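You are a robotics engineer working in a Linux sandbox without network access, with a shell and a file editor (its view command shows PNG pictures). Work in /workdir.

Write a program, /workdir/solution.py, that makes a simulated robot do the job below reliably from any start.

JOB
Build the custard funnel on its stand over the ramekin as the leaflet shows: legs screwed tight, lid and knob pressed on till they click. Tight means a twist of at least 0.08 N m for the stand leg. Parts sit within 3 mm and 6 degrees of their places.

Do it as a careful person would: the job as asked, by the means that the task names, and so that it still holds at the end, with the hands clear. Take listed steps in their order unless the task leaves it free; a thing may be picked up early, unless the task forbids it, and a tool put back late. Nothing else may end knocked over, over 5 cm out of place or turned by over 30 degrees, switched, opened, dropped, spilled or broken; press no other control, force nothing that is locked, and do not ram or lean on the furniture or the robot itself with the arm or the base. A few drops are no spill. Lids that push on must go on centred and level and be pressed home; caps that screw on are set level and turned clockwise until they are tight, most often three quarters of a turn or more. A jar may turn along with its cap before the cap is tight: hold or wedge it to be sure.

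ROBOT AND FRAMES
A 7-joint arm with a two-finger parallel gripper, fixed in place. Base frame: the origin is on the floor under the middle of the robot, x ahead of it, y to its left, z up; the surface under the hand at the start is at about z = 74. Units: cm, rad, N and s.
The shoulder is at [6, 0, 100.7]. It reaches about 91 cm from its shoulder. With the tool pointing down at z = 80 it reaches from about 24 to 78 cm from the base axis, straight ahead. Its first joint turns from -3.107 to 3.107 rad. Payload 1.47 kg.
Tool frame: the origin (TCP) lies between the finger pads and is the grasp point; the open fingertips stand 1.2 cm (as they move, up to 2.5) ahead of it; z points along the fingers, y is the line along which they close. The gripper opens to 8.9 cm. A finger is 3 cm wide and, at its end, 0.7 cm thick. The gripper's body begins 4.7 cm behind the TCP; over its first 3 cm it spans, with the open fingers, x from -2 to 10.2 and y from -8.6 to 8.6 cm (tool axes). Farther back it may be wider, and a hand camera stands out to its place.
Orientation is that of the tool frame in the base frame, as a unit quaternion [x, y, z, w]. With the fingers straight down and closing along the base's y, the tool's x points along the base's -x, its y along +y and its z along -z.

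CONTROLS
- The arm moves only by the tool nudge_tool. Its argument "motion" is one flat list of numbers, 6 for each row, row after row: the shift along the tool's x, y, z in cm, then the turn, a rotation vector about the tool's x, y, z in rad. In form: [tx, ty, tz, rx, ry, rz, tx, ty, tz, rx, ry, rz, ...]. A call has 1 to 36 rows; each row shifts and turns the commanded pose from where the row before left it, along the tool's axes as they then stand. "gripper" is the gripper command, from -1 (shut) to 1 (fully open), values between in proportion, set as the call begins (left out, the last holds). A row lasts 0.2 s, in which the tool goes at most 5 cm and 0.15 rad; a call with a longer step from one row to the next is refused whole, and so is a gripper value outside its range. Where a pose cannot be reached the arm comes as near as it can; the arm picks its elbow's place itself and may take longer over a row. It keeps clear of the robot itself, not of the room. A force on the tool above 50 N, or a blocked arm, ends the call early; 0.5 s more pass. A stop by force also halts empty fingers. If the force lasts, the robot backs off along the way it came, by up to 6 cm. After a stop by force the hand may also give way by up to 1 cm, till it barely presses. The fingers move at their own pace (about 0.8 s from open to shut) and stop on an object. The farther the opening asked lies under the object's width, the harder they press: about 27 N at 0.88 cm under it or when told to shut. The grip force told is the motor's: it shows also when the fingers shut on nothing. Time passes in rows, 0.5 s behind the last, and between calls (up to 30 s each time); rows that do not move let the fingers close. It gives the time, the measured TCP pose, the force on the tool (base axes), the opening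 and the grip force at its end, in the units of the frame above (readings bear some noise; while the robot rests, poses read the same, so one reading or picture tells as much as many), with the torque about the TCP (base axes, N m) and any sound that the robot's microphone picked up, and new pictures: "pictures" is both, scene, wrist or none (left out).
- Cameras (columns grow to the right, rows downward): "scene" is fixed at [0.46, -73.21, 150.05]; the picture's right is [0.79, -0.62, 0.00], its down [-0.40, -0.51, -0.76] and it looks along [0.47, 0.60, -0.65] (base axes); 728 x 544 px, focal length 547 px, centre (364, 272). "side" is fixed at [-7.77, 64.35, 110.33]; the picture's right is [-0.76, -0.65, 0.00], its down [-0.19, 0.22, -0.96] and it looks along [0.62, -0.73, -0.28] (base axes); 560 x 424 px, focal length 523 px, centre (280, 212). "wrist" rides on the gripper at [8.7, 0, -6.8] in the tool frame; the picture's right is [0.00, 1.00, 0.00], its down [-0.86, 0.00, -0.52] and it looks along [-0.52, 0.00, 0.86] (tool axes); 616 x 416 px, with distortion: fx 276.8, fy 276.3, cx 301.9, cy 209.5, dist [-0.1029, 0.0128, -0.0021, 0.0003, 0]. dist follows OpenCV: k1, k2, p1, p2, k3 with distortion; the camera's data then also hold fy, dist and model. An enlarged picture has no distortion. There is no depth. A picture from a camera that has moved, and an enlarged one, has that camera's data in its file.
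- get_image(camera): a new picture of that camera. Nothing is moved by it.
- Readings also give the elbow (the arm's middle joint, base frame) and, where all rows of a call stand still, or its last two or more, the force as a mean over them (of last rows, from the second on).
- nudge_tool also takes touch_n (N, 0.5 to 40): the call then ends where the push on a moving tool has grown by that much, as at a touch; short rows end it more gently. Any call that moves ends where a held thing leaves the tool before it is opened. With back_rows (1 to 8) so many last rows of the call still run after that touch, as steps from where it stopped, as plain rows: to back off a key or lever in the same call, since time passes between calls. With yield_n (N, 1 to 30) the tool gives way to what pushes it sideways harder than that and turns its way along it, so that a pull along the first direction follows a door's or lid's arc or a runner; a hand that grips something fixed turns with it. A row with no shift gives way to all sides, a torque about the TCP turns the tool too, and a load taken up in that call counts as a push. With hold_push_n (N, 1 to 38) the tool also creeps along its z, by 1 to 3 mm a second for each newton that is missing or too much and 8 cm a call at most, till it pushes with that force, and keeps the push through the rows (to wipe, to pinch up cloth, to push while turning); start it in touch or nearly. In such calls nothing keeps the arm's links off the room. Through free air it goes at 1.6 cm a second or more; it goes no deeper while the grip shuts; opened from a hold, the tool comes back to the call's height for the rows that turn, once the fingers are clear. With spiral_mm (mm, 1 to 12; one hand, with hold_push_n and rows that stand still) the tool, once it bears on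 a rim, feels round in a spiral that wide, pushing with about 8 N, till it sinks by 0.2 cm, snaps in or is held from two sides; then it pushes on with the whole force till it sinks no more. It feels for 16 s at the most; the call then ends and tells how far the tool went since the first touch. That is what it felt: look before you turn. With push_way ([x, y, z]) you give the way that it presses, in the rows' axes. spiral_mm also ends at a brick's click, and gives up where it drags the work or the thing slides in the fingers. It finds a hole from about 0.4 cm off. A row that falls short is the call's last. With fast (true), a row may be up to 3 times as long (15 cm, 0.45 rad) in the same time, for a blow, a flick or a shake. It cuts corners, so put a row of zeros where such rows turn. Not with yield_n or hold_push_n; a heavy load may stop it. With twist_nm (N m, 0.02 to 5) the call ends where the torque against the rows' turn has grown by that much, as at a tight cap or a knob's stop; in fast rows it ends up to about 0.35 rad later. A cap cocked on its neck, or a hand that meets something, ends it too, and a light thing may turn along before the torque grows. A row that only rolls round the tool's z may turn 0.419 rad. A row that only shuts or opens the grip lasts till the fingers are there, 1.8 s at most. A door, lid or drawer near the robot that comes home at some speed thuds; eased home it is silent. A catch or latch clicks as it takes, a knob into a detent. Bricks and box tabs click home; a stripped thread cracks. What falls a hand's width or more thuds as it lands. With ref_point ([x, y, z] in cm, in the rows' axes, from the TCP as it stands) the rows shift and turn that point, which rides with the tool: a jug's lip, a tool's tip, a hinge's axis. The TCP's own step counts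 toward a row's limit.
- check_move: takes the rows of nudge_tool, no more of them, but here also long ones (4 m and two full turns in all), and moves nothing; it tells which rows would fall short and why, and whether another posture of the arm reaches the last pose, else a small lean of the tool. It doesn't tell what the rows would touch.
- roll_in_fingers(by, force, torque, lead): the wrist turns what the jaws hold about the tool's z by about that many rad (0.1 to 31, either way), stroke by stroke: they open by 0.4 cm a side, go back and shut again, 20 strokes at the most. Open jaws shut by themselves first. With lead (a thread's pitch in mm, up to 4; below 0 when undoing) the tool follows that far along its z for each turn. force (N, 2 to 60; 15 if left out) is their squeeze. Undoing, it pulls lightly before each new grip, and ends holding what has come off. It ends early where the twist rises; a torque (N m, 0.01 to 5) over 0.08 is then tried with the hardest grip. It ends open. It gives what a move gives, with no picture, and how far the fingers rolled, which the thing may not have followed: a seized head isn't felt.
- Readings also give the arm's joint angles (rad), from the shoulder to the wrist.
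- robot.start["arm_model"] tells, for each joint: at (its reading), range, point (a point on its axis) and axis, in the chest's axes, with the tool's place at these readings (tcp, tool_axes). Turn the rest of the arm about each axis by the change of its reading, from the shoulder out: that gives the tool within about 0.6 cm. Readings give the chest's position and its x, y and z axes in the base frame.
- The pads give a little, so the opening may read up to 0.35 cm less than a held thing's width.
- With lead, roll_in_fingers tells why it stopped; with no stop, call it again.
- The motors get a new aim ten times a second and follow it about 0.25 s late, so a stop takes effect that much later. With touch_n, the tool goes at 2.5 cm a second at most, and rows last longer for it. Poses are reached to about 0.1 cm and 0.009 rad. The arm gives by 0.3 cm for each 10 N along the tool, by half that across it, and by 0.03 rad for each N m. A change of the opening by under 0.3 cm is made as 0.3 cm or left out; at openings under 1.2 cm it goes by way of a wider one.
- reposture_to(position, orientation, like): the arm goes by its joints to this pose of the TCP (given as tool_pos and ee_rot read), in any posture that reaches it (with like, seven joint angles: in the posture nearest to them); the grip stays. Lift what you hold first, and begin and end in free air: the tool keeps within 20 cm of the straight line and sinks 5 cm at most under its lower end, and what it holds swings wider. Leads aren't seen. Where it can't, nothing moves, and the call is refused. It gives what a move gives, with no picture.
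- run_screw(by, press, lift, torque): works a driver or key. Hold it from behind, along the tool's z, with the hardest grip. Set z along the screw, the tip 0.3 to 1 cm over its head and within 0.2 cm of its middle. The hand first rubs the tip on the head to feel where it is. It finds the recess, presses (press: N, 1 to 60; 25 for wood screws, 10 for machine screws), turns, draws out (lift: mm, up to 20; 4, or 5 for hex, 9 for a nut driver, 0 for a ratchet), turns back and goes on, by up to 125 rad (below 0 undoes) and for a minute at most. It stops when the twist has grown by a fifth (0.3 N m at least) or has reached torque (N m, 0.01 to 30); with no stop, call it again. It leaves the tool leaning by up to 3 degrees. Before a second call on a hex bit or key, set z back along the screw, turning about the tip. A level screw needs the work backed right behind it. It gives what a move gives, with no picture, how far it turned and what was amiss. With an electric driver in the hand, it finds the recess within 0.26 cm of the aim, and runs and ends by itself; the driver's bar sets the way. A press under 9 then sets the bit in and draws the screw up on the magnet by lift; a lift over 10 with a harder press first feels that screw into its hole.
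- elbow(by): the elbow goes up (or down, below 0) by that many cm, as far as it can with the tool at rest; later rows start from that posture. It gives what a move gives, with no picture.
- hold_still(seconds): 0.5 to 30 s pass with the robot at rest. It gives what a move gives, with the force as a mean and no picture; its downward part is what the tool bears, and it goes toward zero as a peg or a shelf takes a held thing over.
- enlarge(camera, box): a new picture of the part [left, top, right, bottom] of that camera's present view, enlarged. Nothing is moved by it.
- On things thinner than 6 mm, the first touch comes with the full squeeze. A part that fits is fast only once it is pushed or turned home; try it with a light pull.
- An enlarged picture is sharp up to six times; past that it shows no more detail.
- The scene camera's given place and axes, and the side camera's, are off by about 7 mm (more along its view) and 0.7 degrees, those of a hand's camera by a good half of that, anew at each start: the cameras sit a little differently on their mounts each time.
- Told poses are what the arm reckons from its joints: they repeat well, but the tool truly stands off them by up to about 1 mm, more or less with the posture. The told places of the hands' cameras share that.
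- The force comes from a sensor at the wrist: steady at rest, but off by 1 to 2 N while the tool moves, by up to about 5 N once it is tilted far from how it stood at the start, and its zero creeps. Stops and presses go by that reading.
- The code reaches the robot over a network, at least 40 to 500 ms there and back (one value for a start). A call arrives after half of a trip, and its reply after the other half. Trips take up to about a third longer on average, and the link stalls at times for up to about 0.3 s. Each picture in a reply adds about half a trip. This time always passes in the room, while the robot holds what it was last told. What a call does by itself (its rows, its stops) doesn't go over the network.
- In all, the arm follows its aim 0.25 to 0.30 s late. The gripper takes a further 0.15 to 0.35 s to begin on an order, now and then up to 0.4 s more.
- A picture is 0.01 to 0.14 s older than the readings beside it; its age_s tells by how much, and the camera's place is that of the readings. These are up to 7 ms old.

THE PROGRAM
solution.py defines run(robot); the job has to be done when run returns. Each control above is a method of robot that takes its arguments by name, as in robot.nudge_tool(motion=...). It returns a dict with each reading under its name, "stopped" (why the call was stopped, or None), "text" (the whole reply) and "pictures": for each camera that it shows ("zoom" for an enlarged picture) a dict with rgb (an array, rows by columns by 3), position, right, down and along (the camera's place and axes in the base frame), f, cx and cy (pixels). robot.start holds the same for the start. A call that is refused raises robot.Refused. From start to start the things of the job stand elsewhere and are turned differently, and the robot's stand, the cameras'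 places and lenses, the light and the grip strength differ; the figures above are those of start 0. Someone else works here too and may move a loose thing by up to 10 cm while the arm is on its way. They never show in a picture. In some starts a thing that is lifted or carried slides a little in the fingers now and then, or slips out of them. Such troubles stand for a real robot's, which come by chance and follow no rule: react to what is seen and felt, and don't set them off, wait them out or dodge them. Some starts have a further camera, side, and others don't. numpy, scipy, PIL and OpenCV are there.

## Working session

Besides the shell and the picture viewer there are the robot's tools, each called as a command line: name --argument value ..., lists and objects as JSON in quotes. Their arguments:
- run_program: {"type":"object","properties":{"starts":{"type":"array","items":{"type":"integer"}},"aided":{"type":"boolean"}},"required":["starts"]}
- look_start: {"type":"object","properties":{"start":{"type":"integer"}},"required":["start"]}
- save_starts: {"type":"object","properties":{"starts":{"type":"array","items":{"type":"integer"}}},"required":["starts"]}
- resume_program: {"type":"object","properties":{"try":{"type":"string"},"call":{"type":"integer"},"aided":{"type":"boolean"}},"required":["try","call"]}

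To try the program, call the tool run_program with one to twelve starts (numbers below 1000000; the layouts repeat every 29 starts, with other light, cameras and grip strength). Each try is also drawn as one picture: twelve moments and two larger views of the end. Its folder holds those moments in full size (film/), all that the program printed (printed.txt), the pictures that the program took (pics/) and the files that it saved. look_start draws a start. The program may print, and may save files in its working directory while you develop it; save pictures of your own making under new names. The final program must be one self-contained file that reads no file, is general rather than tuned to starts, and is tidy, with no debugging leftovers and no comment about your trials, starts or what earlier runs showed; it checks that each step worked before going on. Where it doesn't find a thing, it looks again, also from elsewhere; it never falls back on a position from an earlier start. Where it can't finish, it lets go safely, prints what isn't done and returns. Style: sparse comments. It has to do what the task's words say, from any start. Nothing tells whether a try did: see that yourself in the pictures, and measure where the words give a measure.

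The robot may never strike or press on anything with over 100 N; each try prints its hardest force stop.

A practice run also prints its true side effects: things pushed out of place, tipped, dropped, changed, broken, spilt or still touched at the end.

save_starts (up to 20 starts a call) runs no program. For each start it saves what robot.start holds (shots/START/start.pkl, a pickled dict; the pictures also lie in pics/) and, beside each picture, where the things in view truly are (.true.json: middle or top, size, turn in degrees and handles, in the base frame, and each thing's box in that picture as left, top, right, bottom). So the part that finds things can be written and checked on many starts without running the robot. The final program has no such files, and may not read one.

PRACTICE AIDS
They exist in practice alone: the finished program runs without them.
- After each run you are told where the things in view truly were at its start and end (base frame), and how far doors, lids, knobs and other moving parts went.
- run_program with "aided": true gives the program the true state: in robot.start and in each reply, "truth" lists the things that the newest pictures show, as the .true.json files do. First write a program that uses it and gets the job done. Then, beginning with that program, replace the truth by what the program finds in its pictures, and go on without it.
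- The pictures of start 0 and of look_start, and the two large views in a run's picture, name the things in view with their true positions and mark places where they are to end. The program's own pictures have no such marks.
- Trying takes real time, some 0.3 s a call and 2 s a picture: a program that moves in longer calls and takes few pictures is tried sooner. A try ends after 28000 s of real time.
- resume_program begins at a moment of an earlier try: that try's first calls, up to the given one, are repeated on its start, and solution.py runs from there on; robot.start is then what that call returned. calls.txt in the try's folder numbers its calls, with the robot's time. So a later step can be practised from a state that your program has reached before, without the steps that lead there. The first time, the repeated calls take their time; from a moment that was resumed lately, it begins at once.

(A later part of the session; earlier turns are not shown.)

```bash
cd /workdir && cat src/50_bench.py src/55_find.py
```

```text
# ---------------------------------------------------------------- what is where, and the ways between

class Bench:
    def __init__(self, robot):
        self.robot, self.arm = robot, Arm(robot)
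        self.leaflet, self.trays, self.holders = None, [], {}
        self.loose, self.stand = {}, {}
        self.held = None

    @property
    def foot(self):
        return self.stand['foot']

    def parts(self, but=None):
        return [t for name, t in {**self.loose, **self.stand}.items() if name != but]

    def obstacles(self, but=None):
        return [t for t in (*self.parts(but), *self.holders.values(), *self.trays, self.leaflet) if t]

    def covers(self, thing):
        """What may hide this thing."""
        return [t for t in (*self.parts(), *self.holders.values())
                if t is not thing and norm((t.middle - thing.middle)[:2]) < 14]

    def shoot(self, things=(), margin=0.5):
        shot = self.arm.shoot(things, margin)
        if self.held:
            shot.covers.append(self.held.moved(self.arm.tool))
        return shot

    def boxes(self, width=None):
        boxes = hand_boxes(self.arm.width if width is None else width)
        if self.held:
            boxes = np.r_[boxes, [np.c_[self.held.cloud.min(0), self.held.cloud.max(0)].ravel()]]
        return boxes

    def hang(self, tool):
        """How far the hand and what it holds reach below the TCP."""
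        boxes = self.boxes()
        corners = np.minimum(boxes[:, 0::2] * tool.R[2], boxes[:, 1::2] * tool.R[2])
        return -corners.sum(1).min()

    def is_clear(self, poses, margin, things=None):
        cloud = np.concatenate([np.zeros((0, 3))] + [t.cloud for t in (self.obstacles() if things is None else things)])
        boxes = self.boxes()
        return all(gap_to(boxes, pose, cloud) > margin for pose in poses)

    def travel(self, goal, width=None):
        """Goes to a pose: straight if that is near and free, else over everything."""
        arm, here = self.arm, self.arm.tool
        path = straight(here, goal)
        near = norm((goal.p - here.p)[:2]) < 20 and abs(polar(goal)[3] - polar(here)[3]) < 1.2
        if not (near and self.is_clear(path[:-1], 1.2)):
            top = max([t.cloud[:, 2].max() for t in self.parts()] + [90.5 if len(self.stand) < 7 else 0])
            for extra in np.arange(4 if self.held else 2, 17, 4):
                a, b = (Pose(at_height(q.p, max(q.p[2], top + extra + self.hang(q))), q.R) for q in (here, goal))
                over = [within_reach(q) for q in arm.swing_between(a, b)]
                if self.is_clear(over, 1.8):
                    break
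            path = (straight(here, a) if a.p[2] > here.p[2] else []) + over + (straight(b, goal) if b.p[2] > goal.p[2] else [])
        if not arm.follow([within_reach(q) for q in path], width):
            raise Trouble(f'the way was cut short: {arm.stopped}')
        arm.lift_elbow()

    def viewpoints(self, thing, R, margin=2., slant=0.38):
        """Poses with these tool axes that show a thing from the left and from the right."""
        for side in sorted((-slant, slant), key=lambda s: s * R[:, 1] @ (self.arm.tool.p - thing.middle)):
            for distance in np.arange(max(15, 1.1 * thing.shape.size + 2.5 * margin + 5), 60, 1.5):
                pose = within_reach(Pose(thing.middle - R @ (self.arm.mount.p + distance * unit(
                    np.array([-0.3, side, 1]))), R))
                if pose.p[2] - self.hang(pose) > 80.5 and self.is_clear([pose], 2.5):
                    break
            yield pose

    def look_at(self, things, R, margin=2., slant=0.38):
        shots = []
        for pose in self.viewpoints(things[0], R, margin, slant):
            self.travel(pose, 8.9)
            shots.append(self.shoot(things, margin))
        return shots

    def sweep(self, middle, offsets=(-0.62, -0.2, 0.2, 0.62), radius=47):
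        """Wide pictures from high over the table."""
        shots = []
        for a in sorted(middle + np.array(offsets), reverse=bool(azimuth(self.arm.tool.p) > middle)):
            self.travel(Pose(at_height(SHOULDER + radius * radial(a), 109), attitude(a, 0.45)))
            shots.append(self.shoot())
        return shots

    def on_table(self, P):
        distance = norm((P - SHOULDER)[:, :2])
        if self.leaflet is None:
            return distance > 22
        q = self.leaflet.pose.inv(P + TABLE * UP)
        return (distance > 19) & (distance < 90) & ((q[:, 0] < 0) | (abs(q[:, 1]) > 21))

    def levels(self, name):
        spot = {**STAND_TRAY, **VALVE_TRAY}.get(name)
        return [TABLE] if name == 'foot' else [BOARD, TABLE] + ([TABLE + spot[2]] if spot else [])

    def candidates(self, name, shots, centre, radius, fallen=False):
        """Rough places of a part in wide pictures."""
        kind = kind_of(name)
        shape = SPECK if kind == 'spring' else SHAPES[kind]
        step = 0.3 if kind in ('leg', 'plunger') else np.clip(shape.size / 16, 0.3, 1)
        poses = stances(kind, self.levels(name), 1.5 * step, fallen)
        found = scan(shape, poses, shots, centre, radius, step, self.parts(name), self.on_table)
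        return [(score, Thing(SHAPES[kind], thing.pose)) for score, thing in found]

    # ---- the first look round

    def spot_foot(self):
        arm = self.arm
        arm.rise(max(0, 109 - arm.tool.p[2]))
        arm.unwind(111)
        for look in (lambda: [Shot(self.robot.get_image(camera='scene')['pictures']['scene'])],
                     lambda: self.sweep(azimuth(arm.tool.p), (-0.3, 0.3)),
                     lambda: self.sweep(azimuth(arm.tool.p) / 2, (-0.5, 0, 0.5), 42)):
            for score, foot in self.candidates('foot', look(), SHOULDER, 70)[:1]:
                if score > 0.48:
                    return foot
        raise Trouble('the foot is not to be seen')

    def calibrate(self):
        """Finds how the hand camera truly sits, from views all round the foot."""
        arm, shots = self.arm, []
        for heading, z, x, y in ((0, 102, -4, 9), (0, 94, 0, -8), (2.1, 94, -5, 0), (2.1, 102, 3, -9),
                                 (-2.1, 102, -5, -6), (-2.1, 94, 2, 7)):
            R = attitude(azimuth(self.foot.middle) + heading)
            pose = within_reach(Pose(at_height(self.foot.middle, z) + R @ [x, y, 0], R))
            while not self.is_clear([pose], 2.5):
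                pose = within_reach(pose.shifted(2 * UP))
            self.travel(pose)
            shots.append(arm.shoot([self.foot], 1.2))
        for reach in (0.9, 0.3, 0.15):
            motion, fix = fit([self.foot], shots, 2 * PLANAR, reach, mount=[0.5] * 3 + [0.01] * 3)
            self.stand['foot'], arm.fix = self.foot.moved(motion), arm.fix @ fix
            for shot in shots:
                shot.camera = shot.told @ arm.fix
            if reach > 0.5:
                self.stand['foot'] = best_turn(self.foot, shots[::2])
        if rate([self.foot], shots) < 0.35:
            raise Trouble('the hand camera could not be set by the foot')

    def find_leaflet(self, shots):
        a = azimuth(self.foot.middle)
        poses = [Pose(TABLE * UP, rz(a + d) @ rot([0, 0.533, 0])) for d in np.arange(-0.9, 0.91, 0.1)]
        for score, leaflet in scan(LEAFLET, poses, shots, self.foot.middle + 20 * radial(a), 20, 1.5)[:1]:
            if score > 0.5:
                self.leaflet = leaflet.moved(fit([leaflet], shots, 2 * PLANAR, 1.5))

    def find_trays(self, shots):
        """The two boards, and from them the parts that stand in holders."""
        ahead = self.leaflet.pose.yaw if self.leaflet else azimuth(self.foot.middle)
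        poses = [Pose(TABLE * UP, rz(ahead + d)) for d in np.arange(-0.42, 0.43, 0.07)]
        for side in (-1, 1):
            centre = self.foot.middle + 28 * side * radial(ahead + PI / 2)
            for score, tray in scan(TRAY, poses, shots, centre, 14, 1.0, [self.foot])[:1]:
                if score > 0.2:
                    self.trays.append(tray.moved(fit([tray], shots, PLANAR, 0.8)))
        for score, ring in self.candidates('ring', shots, self.foot.middle, 42)[:1]:
            for tray in self.trays:
                spots = STAND_TRAY if norm(tray.middle - ring.middle) < 22 else VALVE_TRAY
                for name, spot in spots.items():
                    kind = kind_of(name)
                    pose = tray.pose @ Pose(spot, rz(0 if kind == 'ring' else PI / 2))
                    self.loose[name] = Thing(SHAPES[kind], pose)
                    if kind in HOLDERS:
                        self.holders[name] = Thing(HOLDERS[kind], pose)

    def survey(self):
        for _ in range(4):
            try:
                self.stand['foot'], self.arm.fix = self.spot_foot(), Pose()
                shots = self.sweep(azimuth(self.foot.middle))
                for score, foot in self.candidates('foot', shots, self.foot.middle, 12)[:1]:
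                    self.stand['foot'] = foot.moved(fit([foot], shots, PLANAR, 0.7))
                self.find_leaflet(shots)
                self.calibrate()
                break
            except Trouble as trouble:
                print(f'first look: {trouble}')
        else:
            raise Trouble('the bench could not be made out')
        for shot in shots:
            shot.camera = shot.told @ self.arm.fix
        self.find_trays(shots)
        for name in ('lid', 'ramekin', 'strainer', 'knob', 'spring'):
            centre, radius = (self.loose['bar'], 26) if name == 'spring' and 'bar' in self.loose else (self.foot, 55)
            for score, thing in self.candidates(name, shots, centre.middle, radius, fallen=True)[:1]:
                self.loose[name] = thing


# ---------------------------------------------------------------- finding things exactly

class Finder(Bench):
    def facing(self, thing, turn=0.):
        a = azimuth(thing.middle)
        for lean in (0, -0.15, -0.3, *np.arange(0.15, 0.95, 0.15)):
            R = rz(a) @ rot([0, -lean, 0]) @ attitude(turn)
            if reachable(Pose(thing.middle + R @ [-4, 0, -8 - 0.7 * thing.shape.size], R)):
                break
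        return R

    def look_around(self, p):
        """Two wide pictures of the place."""
        region = Thing(Shape(box(-9, 9, -9, 9, 0, 4)), Pose(p))
        shots = []
        for pose in self.viewpoints(region, self.facing(region)):
            self.travel(pose)
            shots.append(self.shoot())
        return shots

    def examine(self, name, guess, turn=0.):
        """The part as a close look shows it near the guess, or None."""
        kind = kind_of(name)
        self.loose[name] = guess
        shots, covers = self.look_at([guess], self.facing(guess, turn)), self.covers(guess)
        step = 0.12 if kind == 'spring' else np.clip(guess.shape.size / 30, 0.15, 0.25)
        poses = stances(kind, self.levels(name), 2 * step, fallen=True)
        found = scan(guess.shape, poses, shots, guess.middle, 2.2, step, covers)
        rating, thing = best_of(settle(t, shots, LOOSELY, reach, covers)
                                for t, reach in [(guess, 0.5)] + [(t, 0.25) for _, t in found[:2]])
        rating, thing = settle(thing, shots, LOOSELY, 0.15, covers)
        if kind == 'spring' and thing.pose.axis @ (UP - 0.5 * radial(azimuth(thing.middle))) < 0:
            thing = Thing(thing.shape, thing.pose.turned(rot(PI * thing.pose.R[:, 0]), thing.middle))
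        if thing.pose.tilt < 0.045:
            thing = Thing(thing.shape, thing.pose.turned(swing(thing.pose.axis, UP), thing.middle))
        return thing if rating > SURE else None

    def guesses(self, name):
        """Where a part may be: where it was, near there, anywhere."""
        last = self.loose.get(name)
        if last:
            yield last, 0
            self.loose.pop(name)
            shots = self.look_around(at_height(last.middle, BOARD))
            for _, thing in self.candidates(name, shots, last.middle, 14, fallen=True)[:2]:
                yield thing, 0.9
        for radius, turn in ((47, -0.9), (36, 0)):
            self.loose.pop(name, None)
            shots = self.sweep(azimuth(self.foot.middle), radius=radius)
            if not self.track_stand(shots):
                self.find_stand(shots)
            for _, thing in self.candidates(name, shots, self.foot.middle, 55, fallen=True)[:3]:
                yield thing, turn

    def locate(self, name):
        for guess, turn in self.guesses(name):
            thing = self.examine(name, guess, turn)
            if thing and norm(thing.middle - guess.middle) > 1.2:
                thing = self.examine(name, thing, turn)
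            if thing:
                self.loose[name] = thing
                return thing
        self.loose.pop(name, None)
        raise Trouble('it is not to be seen')

    # ---- the stand

    @property
    def anchor(self):
        """The part of the stand that is best seen from above."""
        return 'ring' if 'ring' in self.stand else 'foot'

    def shift_stand(self, motion):
        self.stand = {name: thing.moved(motion) for name, thing in self.stand.items()}

    def track_stand(self, shots, reach=0.3):
        """Follows a small shift of the stand; False if it is not there."""
        anchor = self.stand[self.anchor]
        covers = self.covers(anchor)
        motion = fit([anchor], shots, reach * PLANAR, reach, covers=covers)
        covers = [t.moved(motion) if t in self.stand.values() else t for t in covers]
        if rate([anchor.moved(motion)], shots, covers) < SURE:
            return False
        self.shift_stand(motion)
        return True

    def find_stand(self, shots):
        """Finds the stand anew in wide pictures."""
        anchor, before = self.stand[self.anchor], self.stand
        poses = stances(self.anchor, [anchor.pose.p[2]], 1.0)
        for _, thing in scan(anchor.shape, poses, shots, anchor.middle, 16, 0.7)[:2] + [(0, anchor)]:
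            thing = best_turn(thing, shots)
            motions = [thing.pose @ Pose(R=rz(a)) @ anchor.pose.inv for a in THIRDS]
            self.shift_stand(max(motions, key=lambda m: rate([t.moved(m) for t in before.values()], shots)
                                 - 0.01 * abs(m.yaw)))
            if self.track_stand(shots):
                return True
            self.stand = before
        return False

    def search_stand(self):
        anchor = self.stand[self.anchor]
        if not (self.find_stand(self.look_around(anchor.middle)) or self.find_stand(self.sweep(azimuth(anchor.middle)))):
            raise Trouble('the stand is not to be seen')
```

```bash
cd /workdir && cat src/20_solids.py src/30_vision.py src/35_search.py
```

```text
# ---------------------------------------------------------------- shapes

class Prism:
    """An upright prism on a convex polygon."""

    def __init__(self, corners, z0, z1, colour='steel'):
        self.corners = np.array([[x, y, 0.] for x, y in corners])
        self.z, self.colour = (z0, z1), colour
        self.step = np.roll(self.corners, -1, 0) - self.corners
        self.normal = unit(np.cross(self.step, UP))

    def span(self, P, way, margin=0.):
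        """Where the rays P + t * way, t from 0 to 1, enter and leave."""
        normals = np.r_[self.normal, [UP, -UP]]
        limits = np.r_[(self.corners * self.normal).sum(1), self.z[1], -self.z[0]] - margin
        rate = way @ normals.T + 1e-9
        t = (limits - P @ normals.T) / rate
        return np.where(rate < 0, t, 0).max(1).clip(0), np.where(rate > 0, t, 1).min(1).clip(None, 1)

    def hides(self, P, eye):
        enter, leave = self.span(P, eye - P, 0.02)
        return enter < leave

    @staticmethod
    def line(p, d, gap):
        n = max(1, int(norm(d) / gap + 0.5))
        return p + (np.arange(n)[:, None] + 0.5) / n * d

    def edges(self, eye, gap):
        z0, z1 = self.z
        front = ((eye - self.corners) * self.normal).sum(1) > 0
        for k, (c, d) in enumerate(zip(self.corners, self.step)):
            for p, way, seen in ((c + z0 * UP, d, front[k] or eye[2] < z0), (c + z1 * UP, d, front[k] or eye[2] > z1),
                                 (c + z0 * UP, (z1 - z0) * UP, front[k] or front[k - 1])):
                if seen:
                    P = self.line(p, way, gap)
                    yield P, np.tile(unit(way), (len(P), 1))

    def faces(self, gap):
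        z0, z1 = self.z
        for c, d, n in zip(self.corners, self.step, self.normal):
            P = (self.line(c, d, gap)[:, None] + self.line(z0 * UP, (z1 - z0) * UP, gap)).reshape(-1, 3)
            yield P, np.tile(n, (len(P), 1))
        low, high = self.corners.min(0), self.corners.max(0)
        P = (self.line(low, (high - low) * EX, gap)[:, None] + self.line(0, (high - low) * EY, gap)).reshape(-1, 3)
        for z, n in ((z0, -UP), (z1, UP)):
            yield P + z * UP, np.tile(n, (len(P), 1))


def box(x0, x1, y0, y1, z0, z1, colour='steel'):
    return Prism([(x0, y0), (x1, y0), (x1, y1), (x0, y1)], z0, z1, colour)


class Lathe:
    """A solid of revolution. Profile rows are (r, z) or, for a corner that shows no edge, (r, z, 0)."""
    CELL = 0.02

    def __init__(self, profile, colour='steel', at=(0, 0, 0)):
        self.rz = np.array([q[:2] for q in profile], float)
        self.sharp = [len(q) == 2 for q in profile]
        self.at, self.colour = np.array(at, float), colour
        self.step = np.roll(self.rz, -1, 0) - self.rz
        self.normal = unit(self.step[:, ::-1] * [1, -1])
        (_, z0), (r, z1) = self.rz.min(0), self.rz.max(0)
        self.bounds, self.low = box(-r, r, -r, r, z0, z1), np.array([-0.2, z0 - 0.2])
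        cells = np.round((self.rz - self.low) / self.CELL).astype(np.int32)
        cells[self.rz[:, 0] == 0, 0] = 0
        grid = cv2.fillPoly(np.zeros(cells.max(0)[::-1] + 10, np.uint8), [cells], 1)
        self.grid = cv2.erode(grid, np.ones((5, 5))).astype(bool)

    def hides(self, P, eye):
        P, way = P - self.at, eye - P
        enter, leave = self.bounds.span(P, way)
        hit = enter < leave
        if hit.any():
            steps = int(((leave - enter) * norm(way))[hit].max() / 0.1) + 2
            Q = P[hit] + np.linspace(enter[hit], leave[hit], steps)[..., None] * way[hit]
            i = ((np.hypot(Q[..., 0], Q[..., 1]) - self.low[0]) / self.CELL + 0.5).astype(int)
            j = ((Q[..., 2] - self.low[1]) / self.CELL + 0.5).astype(int)
            hit[hit] = self.grid[j, np.minimum(i, self.grid.shape[1] - 1)].any(0)
        return hit

    @staticmethod
    def circle(r, gap):
        return radial(np.linspace(0, 2 * PI, max(10, int(2 * PI * r / gap)), endpoint=False))

    def edges(self, eye, gap):
        eye = eye - self.at
        for k, (r, z) in enumerate(self.rz):
            (nr, nz), (dr, dz) = self.normal[k], self.step[k]
            if r > 0:
                U = self.circle(r, gap)
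                before, after = [n[0] * (U @ eye - r) + n[1] * (eye[2] - z) > 0 for n in self.normal[[k - 1, k]]]
                U = U[before | after if self.sharp[k] else before != after]
                yield r * U + z * UP + self.at, U[:, [1, 0, 2]] * [-1, 1, 0]
            if nr > 0.05:
                c = (r - nz * (eye[2] - z) / nr) / (norm(eye[:2]) + 1e-9)
                n = int(np.hypot(dr, dz) / gap + 0.5)
                if abs(c) < 1 and n:
                    s = (np.arange(n)[:, None] + 0.5) / n
                    for u in radial(bearing(eye) + np.arccos(c) * np.array([-1, 1])):
                        yield (r + s * dr) * u + (z + s * dz) * UP + self.at, np.tile(unit(dr * u + dz * UP), (n, 1))

    def faces(self, gap):
        for q, d, n in zip(self.rz, self.step, self.normal):
            count = int(norm(d) / gap + 0.7)
            for s in (np.arange(count) + 0.5) / max(count, 1):
                r, z = q + s * d
                if r > 0:
                    U = self.circle(r, gap)
                    yield r * U + z * UP + self.at, n[0] * U + n[1] * UP


def cylinder(r, z0, z1, colour='steel'):
    return Lathe([(0, z0), (r, z0), (r, z1), (0, z1)], colour)


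class Coil:
    """A wire helix; it hides nothing."""
    colour = 'steel'

    def __init__(self, radius, wire, height, turns):
        self.radius, self.wire, self.height, self.turns = radius, wire, height, turns

    def hides(self, P, eye):
        return np.zeros(len(P), bool)

    def curve(self, gap):
        s = np.linspace(0, 1, int(2 * PI * self.radius * self.turns / gap))
        a, rise = 2 * PI * self.turns * s, self.height - 2 * self.wire
        P = self.radius * radial(a) + (self.wire + rise * s)[:, None] * UP
        return P, unit(2 * PI * self.turns * self.radius * radial(a + PI / 2) + rise * UP)

    def edges(self, eye, gap):
        P, T = self.curve(2 * gap)
        for side in (-1, 1):
            yield P + side * self.wire * unit(np.cross(T, eye - P)), T

    def faces(self, gap):
        P, _ = self.curve(gap)
        yield P, unit(P * [1, 1, 0])


class Shape:
    """Solids in one frame; a part's origin lies at the bottom of its axis as it is fitted."""

    def __init__(self, *solids, gap=0.4):
        self.solids, self.gap = solids, gap

    @cached_property
    def clouds(self):
        eyes = np.array([[1e3, 1, 1e3], [-1e3, -1, -1e3]])
        return [np.concatenate([P for eye in eyes for P, _ in s.edges(eye, 1.5 * self.gap)] +
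                               [P for P, _ in s.faces(2 * self.gap)]) for s in self.solids]

    @cached_property
    def cloud(self):
        return np.concatenate(self.clouds)

    @cached_property
    def middle(self):
        return UP * (self.cloud[:, 2].min() + self.cloud[:, 2].max()) / 2

    @cached_property
    def size(self):
        return np.ptp(self.cloud, axis=0).max()

    @cached_property
    def radius(self):
        return norm(self.cloud[:, :2]).max()


class Thing:
    """A shape at a pose."""

    def __init__(self, shape, pose):
        self.shape, self.pose = shape, pose

    @property
    def cloud(self):
        return self.pose(self.shape.cloud)

    @property
    def middle(self):
        return self.pose(self.shape.middle)

    def moved(self, motion):
        return Thing(self.shape, motion @ self.pose)

    def hides(self, P, eye):
        back = self.pose.inv
        P, eye = back(P), back(eye)
        return np.any([s.hides(P, eye) for s in self.shape.solids], 0)

    def outline(self, eye, gap):
        """Points and tangents of the edges that face that eye."""
        found = [e for s in self.shape.solids for e in s.edges(self.pose.inv(eye), gap)]
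        P, T = map(np.concatenate, zip(*found))
        seen = ~self.hides(self.pose(P), eye)
        return self.pose(P[seen]), T[seen] @ self.pose.R.T

    def skin(self, eye, gap):
        """Points and colours of the faces that this eye sees."""
        found = [(P, N, np.full(len(P), COLOURS.index(s.colour))) for s in self.shape.solids for P, N in s.faces(gap)]
        P, N, colour = map(np.concatenate, zip(*found))
        front = (unit(self.pose.inv(eye) - P) * N).sum(1) > 0.25
        P, colour = self.pose(P[front]), colour[front]
        seen = ~self.hides(P, eye)
        return P[seen], colour[seen]


# ---------------------------------------------------------------- pictures

PLANAR = np.array([1, 1, 0, 0, 0, 0.15])
LOOSELY = np.array([0.6, 0.6, 0.2, 0.1, 0.1, 0.2])
SURE = 0.24


def sample(image, uv, how=cv2.INTER_LINEAR):
    uv = uv.astype(np.float32)
    return cv2.remap(image, uv[..., 0], uv[..., 1], how)


class Shot:
    """One picture with its camera; `fix` corrects the told place of the camera."""

    def __init__(self, picture, fix=Pose(), covers=()):
        self.rgb = picture['rgb']
        u, _, vt = np.linalg.svd(np.column_stack([picture[k] for k in ('right', 'down', 'along')]))
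        self.told = Pose(picture['position'], u @ vt)
        self.camera = self.told @ fix
        self.f = np.array([picture['f'], picture.get('fy', picture['f'])])
        self.centre = np.array([picture['cx'], picture['cy']]) - 0.5
        self.dist = picture.get('dist')
        self.size = np.array(self.rgb.shape[1::-1])
        self.covers, self.widened = list(covers), {}

    def project(self, P, camera=None):
        q = (camera or self.camera).inv(P)
        x = q[..., :2] / np.maximum(q[..., 2:], 0.5)
        if self.dist is not None:
            k1, k2, p1, p2 = self.dist[:4]
            a, b = np.moveaxis(np.clip(x, -2, 2), -1, 0)
            r = a * a + b * b
            x = x * (1 + k1 * r + k2 * r * r)[..., None] + np.stack(
                [2 * p1 * a * b + p2 * (r + 2 * a * a), p1 * (r + 2 * b * b) + 2 * p2 * a * b], -1)
        return x * self.f + self.centre

    def shows(self, uv, margin=3):
        return ((uv > margin) & (uv < self.size - 1 - margin)).all(-1)

    def scale(self, p):
        """Pixels per cm at that point."""
        return self.f[0] / norm(p - self.camera.p)

    def across(self, P, T):
        t = unit(self.project(P + 0.02 * T) - self.project(P - 0.02 * T))
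        return t[..., ::-1] * [1, -1]

    def clear(self, P, covers=()):
        """Which points are in the picture and behind nothing."""
        seen = self.shows(self.project(P))
        for thing in (*self.covers, *covers):
            if seen.any():
                seen[seen] = ~thing.hides(P[seen], self.camera.p)
        return seen

    def outline(self, things, covers=()):
        """Visible edge points of these things, their tangents, and which share of all they are."""
        found = []
        for thing in things:
            scale = self.scale(thing.middle)
            P, T = thing.outline(self.camera.p, max(min(thing.shape.size, 300 / scale) / 60, 2.5 / scale))
            found.append((P, T, self.clear(P, [t for t in (*things, *covers) if t is not thing])))
        P, T, seen = map(np.concatenate, zip(*found))
        return P[seen], T[seen], seen.mean()

    def free_of(self, things):
        """A mask of the pixels that show none of these things."""
        free = np.ones(self.rgb.shape[:2], np.uint8)
        for thing in (*self.covers, *things):
            for P in thing.shape.clouds:
                hull = cv2.convexHull(np.clip(self.project(thing.pose(P)), -2000, 2000).astype(np.int32))
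                cv2.polylines(cv2.fillConvexPoly(free, hull, 0), [hull], True, 0, 3)
        return cv2.rectangle(free, (0, 0), tuple(int(v) - 1 for v in self.size), 0, 3)

    @cached_property
    def edges(self):
        """Thin edges as vectors of length 0 to 1 at twice the angle of their normal."""
        image = cv2.GaussianBlur(np.log(self.rgb + np.float32(15)), (0, 0), 1.0)
        grey = image.mean(2, keepdims=True)
        image = grey + 1.5 * (image - grey)
        gx, gy = (cv2.Sobel(image, -1, dx, 1 - dx, scale=1 / 8) for dx in (1, 0))
        double = np.dstack([(gx * gx - gy * gy).sum(2), 2 * (gx * gy).sum(2)])
        power, angle = norm(double), np.arctan2(double[..., 1], double[..., 0]) / 2
        uv, n = np.dstack(np.indices(power.shape)[::-1]), np.dstack([np.cos(angle), np.sin(angle)])
        crest = (power >= sample(power, uv + n)) & (power >= sample(power, uv - n))
        faint = max(4e-4, 12 * np.quantile(power, 0.3)) + 0.1 * cv2.dilate(power, np.ones((7, 7)))
        return double * (crest * power / (power ** 2 + faint ** 2))[..., None]

    @cached_property
    def colours(self):
        r, g, b = np.moveaxis(cv2.GaussianBlur(self.rgb + np.float32(4), (0, 0), 0.7), -1, 0)
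        total = r + g + b

        def over(x, level, width):
            return np.clip((x - level) / width + 0.5, 0, 1)

        warm, yellow, cool = np.log(r / g), np.log(g / b), np.log(b / r)
        around = cv2.medianBlur(np.uint8(np.clip(100 * cool + 128, 0, 255)), min(int(self.f[0] / 10), 254) | 1)
        maps = dict(steel=np.zeros_like(r),
                    speck=over(cool - (around - 128.) / 100, 0.2, 0.3) * over(-cool, -0.3, 0.2),
                    blue=over(cool, 0.3, 0.3),
                    orange=over(warm, 0.62, 0.2) * over(yellow, 0.35, 0.2),
                    red=over(warm, 0.72, 0.2) * over(-yellow, -0.3, 0.2),
                    brass=over(yellow, 0.62, 0.2) * over(-warm, -0.55, 0.2),
                    white=over(-np.abs(cool - 0.05), -0.3, 0.15) * over(total / np.median(total), 0.7, 0.3),
                    black=over(-total / np.median(total), -0.45, 0.3))
        return np.array([maps[c] for c in COLOURS], np.float32)

    def edge_along(self, uv, n, offsets):
        """How strong an edge with normal n lies at these offsets across each point."""
        e = sample(self.edges, uv[:, None] + offsets[:, None] * n[:, None])
        aligned = e[..., 0] * (n[:, :1] ** 2 - n[:, 1:] ** 2) + e[..., 1] * 2 * n[:, :1] * n[:, 1:]
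        return np.maximum(0, 4 * aligned - 3 * norm(e))

    def edges_near(self, radius):
        """For each of eight directions, how much more of an edge lies within that radius than for the others."""
        if radius not in self.widened:
            a = np.arange(8) * PI / 4
            maps = np.maximum(0, 3 * self.edges @ np.array([np.cos(a), np.sin(a)], np.float32)
                              - 2 * norm(self.edges)[..., None])
            disc = cv2.getStructuringElement(cv2.MORPH_ELLIPSE, (2 * radius + 1,) * 2)
            maps = np.array([cv2.blur(cv2.dilate(m, disc), (radius | 1,) * 2) for m in np.moveaxis(maps, -1, 0).copy()])
            self.widened[radius] = (maps - 0.7 * maps.mean(0)).astype(np.float16)
        return self.widened[radius]

    def pixels(self, P):
        return np.moveaxis(np.clip(self.project(P) + 0.5, 0, self.size - 1).astype(int), -1, 0)[::-1]


def rate(things, shots, covers=()):
    """Which share of the visible outline lies on edges, in the worst of the shots."""
    shares = []
    for shot in shots:
        P, T, _ = shot.outline(things, covers)
        if len(P) >= 15:
            width = max(1.5, 0.05 * shot.scale(P.mean(0)))
            found = shot.edge_along(shot.project(P), shot.across(P, T), np.linspace(-width, width, 9)).max(1)
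            shares.append(found.sum() / (len(P) + 10))
    return min(shares, default=0)


def fit(things, shots, spread, reach, frame=None, covers=(), mount=None):
    """The motion that draws the things' outline onto the edges of the shots.

    spread: how far they may be off, as shifts and turns in `frame` (else about the first one's middle).
    reach: how far off the edges may lie at first. mount: the like of spread for the camera's own place."""
    frame = frame or Pose(things[0].middle)
    spread = np.r_[spread, mount or []]
    x, free = np.zeros(len(spread)), np.flatnonzero(spread)

    def state(x):
        return frame @ Pose(x[:3], rot(x[3:6])) @ frame.inv, Pose(x[6:9], rot(x[9:])) if mount else Pose()

    for k, sigma in enumerate(np.geomspace(reach, min(reach, 0.03), 12)):
        motion, fix = state(x)
        if k % 4 == 0:
            outlines = [shot.outline([t.moved(motion) for t in things], covers) for shot in shots]
            outlines = [(motion.inv(P), T @ motion.R, share) for P, T, share in outlines]
        nudged = [state(x + 1e-4 * np.eye(len(x))[i]) for i in free]
        H, g = np.diag(spread[free] ** -2.), -x[free] / spread[free] ** 2
        for shot, (P, T, share) in zip(shots, outlines):
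            if len(P) < 8:
                continue
            scale = shot.scale(P.mean(0))
            width = max(1.0, sigma * scale)
            uv, n = shot.project(motion(P), shot.camera @ fix), shot.across(motion(P), T @ motion.R.T)
            offsets = 0.7 * np.arange(-int(4 * width), int(4 * width) + 1)
            w = shot.edge_along(uv, n, offsets) * np.exp(-0.5 * (offsets / width) ** 2)
            miss = w @ offsets / (w.sum(1) + 1e-6)
            trust = w.sum(1) / (w.sum(1) + 0.5) * 30 * share ** 0.5 / len(P) / ((0.02 * scale) ** 2 + (0.4 * width) ** 2)
            J = np.array([((shot.project(m(P), shot.camera @ f) - uv) * n).sum(1) / 1e-4 for m, f in nudged])
            H, g = H + J * trust @ J.T, g + J * trust @ miss
        x[free] += np.linalg.solve(H, g)
    return state(x) if mount else state(x)[0]


def settle(thing, shots, spread, reach, covers=(), frame=None):
    """The thing fitted to the shots, as (rating, thing)."""
    thing = thing.moved(fit([thing], shots, spread, reach, frame, covers))
    return rate([thing], shots, covers), thing


def best_of(found):
    return max(found, key=lambda f: f[0], default=(0, None))


def best_turn(thing, shots):
    """The foot or the ring fitted to the shots, whichever way its sockets point."""
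    thing = settle(thing, shots, PLANAR, 0.7)[1]
    sockets = Shape(*thing.shape.solids[1:])
    turned = (Thing(sockets, thing.pose @ Pose(R=rz(a))) for a in np.arange(-PI / 3, PI / 3, 0.11))
    pose = best_of(settle(t, shots, [0.03, 0.03, 0, 0, 0, 0.1], 0.4) for t in turned)[1].pose
    return settle(Thing(thing.shape, pose), shots, PLANAR, 0.2)[1]


def thinned(count, *arrays):
    pick = np.linspace(0, len(arrays[0]) - 1, min(count, len(arrays[0]))).astype(int)
    return [a[pick] for a in arrays]


def grid(radius, step):
    line = step * np.arange(-int(radius / step), int(radius / step) + 1)
    return np.array([(x, y, 0) for x in line for y in line])


def match(thing, views, shifts, step):
    """How well the thing agrees with the views at each of these shifts, to within about a step."""
    total, weight = 0, 0.4
    for shot, free in views:
        gap = thing.shape.size / 12
        P, T = thinned(70, *thing.outline(shot.camera.p, gap / 2.5))
        n = shot.across(P, T)
        layer = np.round(np.arctan2(n[:, 1], n[:, 0]) / PI * 8).astype(int) % 8
        radius = int(np.clip(0.6 * step * shot.scale(thing.middle) + 0.5, 1, 25))
        v, u = shot.pixels(P + shifts[:, None])
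        total = total + (shot.edges_near(radius)[layer, v, u] * free[v, u]).mean(1, dtype=float)
        weight = weight + free[v, u].mean(1)
        P, colour = thing.skin(shot.camera.p, gap)
        if colour.any():
            P, colour = thinned(30, P[colour > 0], colour[colour > 0])
            v, u = shot.pixels(P + shifts[:, None])
            total = total + 0.5 * (shot.colours[colour, v, u] * free[v, u]).mean(1)
    return total / weight


def has_colour(thing, views, radius):
    colour = COLOURS.index(thing.shape.solids[0].colour)
    P = thing.pose.p + grid(radius, 0.5) + min(thing.shape.middle[2], 3) * UP
    found = [(shot.colours[colour] * free)[tuple(shot.pixels(P))] for shot, free in views]
    return not colour or np.sort(np.sum(found, 0))[-3] > 0.3 * min(2, len(views))


def scan(shape, poses, shots, centre, radius, step, known=(), allowed=None):
    """Likely places of the shape round a centre, as (score, thing), the best first."""
    half, apart = min(radius, max(4, 4 * step)), np.clip(shape.size / 3, 1.5, 3)
    shifts, found = grid(half + step / 2, step), []
    views = [(shot, shot.free_of(known)) for shot in shots]
    for tile in at_height(centre, 0) + grid(radius + 0.99 * half, 2 * half):
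        near = shifts if allowed is None else shifts[allowed(tile + shifts)]
        things = [Thing(shape, pose.shifted(tile)) for pose in poses]
        facing = [v for v in views if v[0].shows(v[0].project(things[0].middle), -half * v[0].scale(things[0].middle))]
        if norm((tile - centre)[:2]) > radius + half / 2 or not len(near) or not facing:
            continue
        if radius <= half or has_colour(things[0], facing, half):
            scores = np.array([match(thing, facing, near, step) for thing in things])
            for _ in range(3):
                i, j = np.unravel_index(scores.argmax(), scores.shape)
                found.append((scores[i, j], things[i].moved(Pose(near[j]))))
                scores[:, norm(near - near[j]) < apart] = -1
    best = []
    for score, thing in sorted(found, key=lambda f: -f[0]):
        if score > 0 and all(norm(thing.middle - t.middle) > apart for _, t in best):
            best.append((score, thing))
    return best
```

```bash
cd /workdir && ls; ls start0/pics pics | head -60; cat dev/hook.py dev/r_full.py dev/p.sh dev/sub.py build.py; ls runs | tail -30
```

```text
build.py
dev
pics
runs
shots
solution.py
src
start0
summ.py
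pics:
m.png
m1.png
m2.png

start0/pics:
000_scene.json
000_scene.png
000_side.json
000_side.png
000_wrist.json
000_wrist.png
# ---- dev harness
import pickle as _pk, builtins as _b, time as _time, traceback as _tb
np.set_printoptions(precision=2,suppress=True,linewidth=220)
_out=open('out.txt','w')
def log(*a): _b.print(*a,file=_out,flush=True)
class Spy:
    def __init__(s,robot,n=0):
        s.r=robot; s.start=robot.start; s.Refused=robot.Refused; s.n=n; s.rec=[]; s.last=robot.start; s.tag=''; s.T={}; s.see(robot.start)
    def see(s,d):
        new={}
        for t in d.get('truth') or []: new.setdefault(t['name'],[]).append(t)
        s.T.update(new)
    def __getattr__(s,name):
        def call(**k):
            d=getattr(s.r,name)(**k); s.n+=1; s.see(d)
            if 'tool_pos' in d: s.last=d
            for cam,p in (d.get('pictures') or {}).items():
                p['id']=f'{s.n:03d}_{cam}'
                s.rec.append(dict(id=p['id'],tag=s.tag,p=s.last['tool_pos'],q=s.last['ee_rot'],w=s.last['width'],truth=d.get('truth'),cam=k.get('camera')))
            if name not in('get_image','enlarge'):
                extra=[l for l in d['text'].split('\n') if l.split(':')[0] not in ('clock','tool_pos','ee_rot','wrist_force','ft_torque','width','grasp_force','joint angles','elbow','chest position','chest axes',"joints allow a turn about the tool's z of")]
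                o={a:b for a,b in k.items() if a!='motion'}
                log(f"  #{s.n} t{d.get('clock')} n{len(k.get('motion',[]))//6}",o or '',np.array(d.get('tool_pos',0)),'F',np.array(d.get('wrist_force',0)),'Mz',d.get('ft_torque',[0]*3)[2],'w',d.get('width'),'j',np.array(d.get('joint angles',[0]*7))[[2,4,5,6]],extra or '')
            return d
        return call
    def save(s): _pk.dump(s.rec,open('log.pkl','wb'))
# ---- dev: traced run
_N={'stand foot':'foot','orange ramekin':'ramekin','stand ring':'ring','steel funnel':'funnel','plunger':'plunger','strainer disc':'strainer','coil spring':'spring','spring collar':'collar','finger bar':'bar','stand leg':'leg','funnel lid':'lid','plunger knob':'knob'}
_R={v:k for k,v in _N.items()}
_spy=None
_nt=[0]; MAXT=7
class Abort(BaseException): pass
def print(*a):
    _b.print(*a); log('!!',*a); _nt[0]+=1
    if _nt[0]>=MAXT and 'built' not in a[0]: raise Abort
def _kind(t): return next((k for k,s in SHAPES.items() if s is t.shape),None)
def _err(t):
    k=_kind(t); T=_spy.T.get(_R.get(k))
    if not T: return ''
    m=t.middle+(t.pose.R@[0.93,0,0]*0 if k=='ring' else 0)
    u=min(T,key=lambda u:norm(np.array(u['centre'])-m)); c=np.array(u['centre'])
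    if k=='ring': c=c-0.93*radial(np.radians(u['yaw']+90))
    return 'err %s tilt %.1f/%s'%(m-c,np.degrees(t.pose.tilt),u['tilt'])
_settle=settle
def settle(thing,*a,**k):
    r,t=_settle(thing,*a,**k)
    if _spy.tag.startswith('check_grip'): return r,t
    log('     settle',_kind(t),'%.2f'%r,t.middle,'by',t.middle-thing.middle,_err(t)); return r,t
def _trace(cls,name,show=lambda s,r:''):
    f=getattr(cls,name)
    def g(s,*a,**k):
        t0=_time.process_time(); old=_spy.tag; _spy.tag=name+' '+(a[0] if a and isinstance(a[0],str) else '')
        if name in('mount',): log('==',name,a[0],'call',_spy.n); _save(s,a[0])
        try: r=f(s,*a,**k)
        finally: _spy.tag=old
        log('   >',name,*[x for x in a if isinstance(x,(str,float,int))],show(s,r),'cpu %.1f'%(_time.process_time()-t0)); return r
    setattr(cls,name,g)
def _state(s):
    P=lambda t:(t.pose.p.round(4).tolist(),rotvec(t.pose.R).round(6).tolist())
    return dict(fix=(s.arm.fix.p.tolist(),rotvec(s.arm.fix.R).tolist()),loose={n:P(t) for n,t in s.loose.items()},stand={n:P(t) for n,t in s.stand.items()},
        holders={n:P(t) for n,t in s.holders.items()},trays=[P(t) for t in s.trays],leaflet=s.leaflet and P(s.leaflet),n=_spy.n)
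_states={}
def _save(s,name): _states[name]=_state(s); _pk.dump(_states,open('states.pkl','wb'))
def _load(s,d):
    Q=lambda p:Pose(p[0],rot(p[1]))
    s.arm.fix=Q(d['fix']); s.trays=[Thing(TRAY,Q(p)) for p in d['trays']]; s.leaflet=d['leaflet'] and Thing(LEAFLET,Q(d['leaflet']))
    s.loose={n:Thing(SHAPES[kind_of(n)],Q(p)) for n,p in d['loose'].items()}; s.stand={n:Thing(SHAPES[kind_of(n)],Q(p)) for n,p in d['stand'].items()}
    s.holders={n:Thing(HOLDERS[kind_of(n)],Q(p)) for n,p in d['holders'].items()}
for _n in ('mount','fetch','examine','set_down','lower','screw','start_thread','press','search_stand','look_around','sweep','calibrate'): _trace(Builder,_n)
_cg=Builder.check_grip
def _check(s,name):
    a=s.held.moved(s.arm.tool); _cg(s,name); b=s.held.moved(s.arm.tool); return 'by %s %s'%(b.middle-a.middle,_err(b))
Builder.check_grip=_check; _trace(Builder,'check_grip',lambda s,r:r)
_trace(Builder,'inspect',lambda s,r:r)
_trace(Builder,'line_up',lambda s,r:np.array(r))
_trace(Builder,'survey',lambda s,r:'fix %s %s '%(s.arm.fix.p,np.degrees(rotvec(s.arm.fix.R)))+' '.join('%s %s'%(n,t.middle) for n,t in s.loose.items() if n in('lid','ramekin','strainer','knob','spring')))
_trace(Builder,'choose_hold',lambda s,r:'cost %.2f lean %.2f head %.2f open %.1f contact %s'%(r.cost,lean_of(r.tool),polar(r.tool)[3],r.opening,r.contact))
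_rate=rate; _last=[0]
def rate(*a,**k): _last[0]=_rate(*a,**k); return _last[0]
_trace(Builder,'track_stand',lambda s,r:'%s %.2f %s %.1f %s'%(r,_last[0],s.stand[s.anchor].middle,np.degrees(s.stand[s.anchor].pose.yaw),_err(s.stand[s.anchor])))
_run=run; RESUME=None; ONLY=None
def run(robot):
    global _spy,STEPS
    _spy=Spy(robot,RESUME['n'] if RESUME else 0)
    if RESUME:
        Builder.survey=lambda s:_load(s,RESUME); STEPS=[n for n in STEPS if n not in RESUME['stand']]
    if ONLY: STEPS=[n for n in STEPS if n in ONLY]
    try: _run(_spy)
    except Abort: pass
    except Exception: log(_tb.format_exc()); _b.print('CRASH')
    finally: _spy.save()
#!/bin/bash
# p.sh RUN part : the log of one part
awk "/== mount/{f=0} /== mount $2/{f=1} f" /workdir/runs/$1/out.txt | sed -E "s/ j \[[^]]*\]//; s/'push_way': \[[^]]*\], //; s/; the commanded pose.*//; s/the force on the tool changed by as much as was asked/touch/; s/'gripper': (-?[0-9]\.[0-9]{1,2})[0-9]*/g\1/; s/\['mean force.*//; s/ cpu [0-9.]*//; s/ +/ /g; s/\[ /[/g; s/ \]/]/g" | cut -c1-${W:-170}
def sub(f,*pairs):
    p='/workdir/'+f; s=open(p).read()
    for a,b in zip(pairs[::2],pairs[1::2]):
        assert s.count(a)>=1,(f,a)
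        s=s.replace(a,b)
    open(p,'w').write(s)
import sys,glob
s=''.join(open(f).read() for f in sorted(glob.glob('/workdir/src/*.py'))).rstrip()+'\n'
for f in sys.argv[1:]: s+='\n\n'+open(f).read()
open('/workdir/solution.py','w').write(s); compile(s,'solution.py','exec'); print(len(s.split('\n')),'lines')
020_start45
020_start48
020_start58
020_start60
020_start62
020_start63
020_start64
020_start65
020_start68
020_start69
020_start70
021_start64
022_start30
022_start62
022_start64
022_start65
022_start68
022_start69
023_start44
023_start46
023_start47
023_start65
023_start71
023_start72
023_start87
023_start88
023_start90
023_start92
023_start95
023_start96
```

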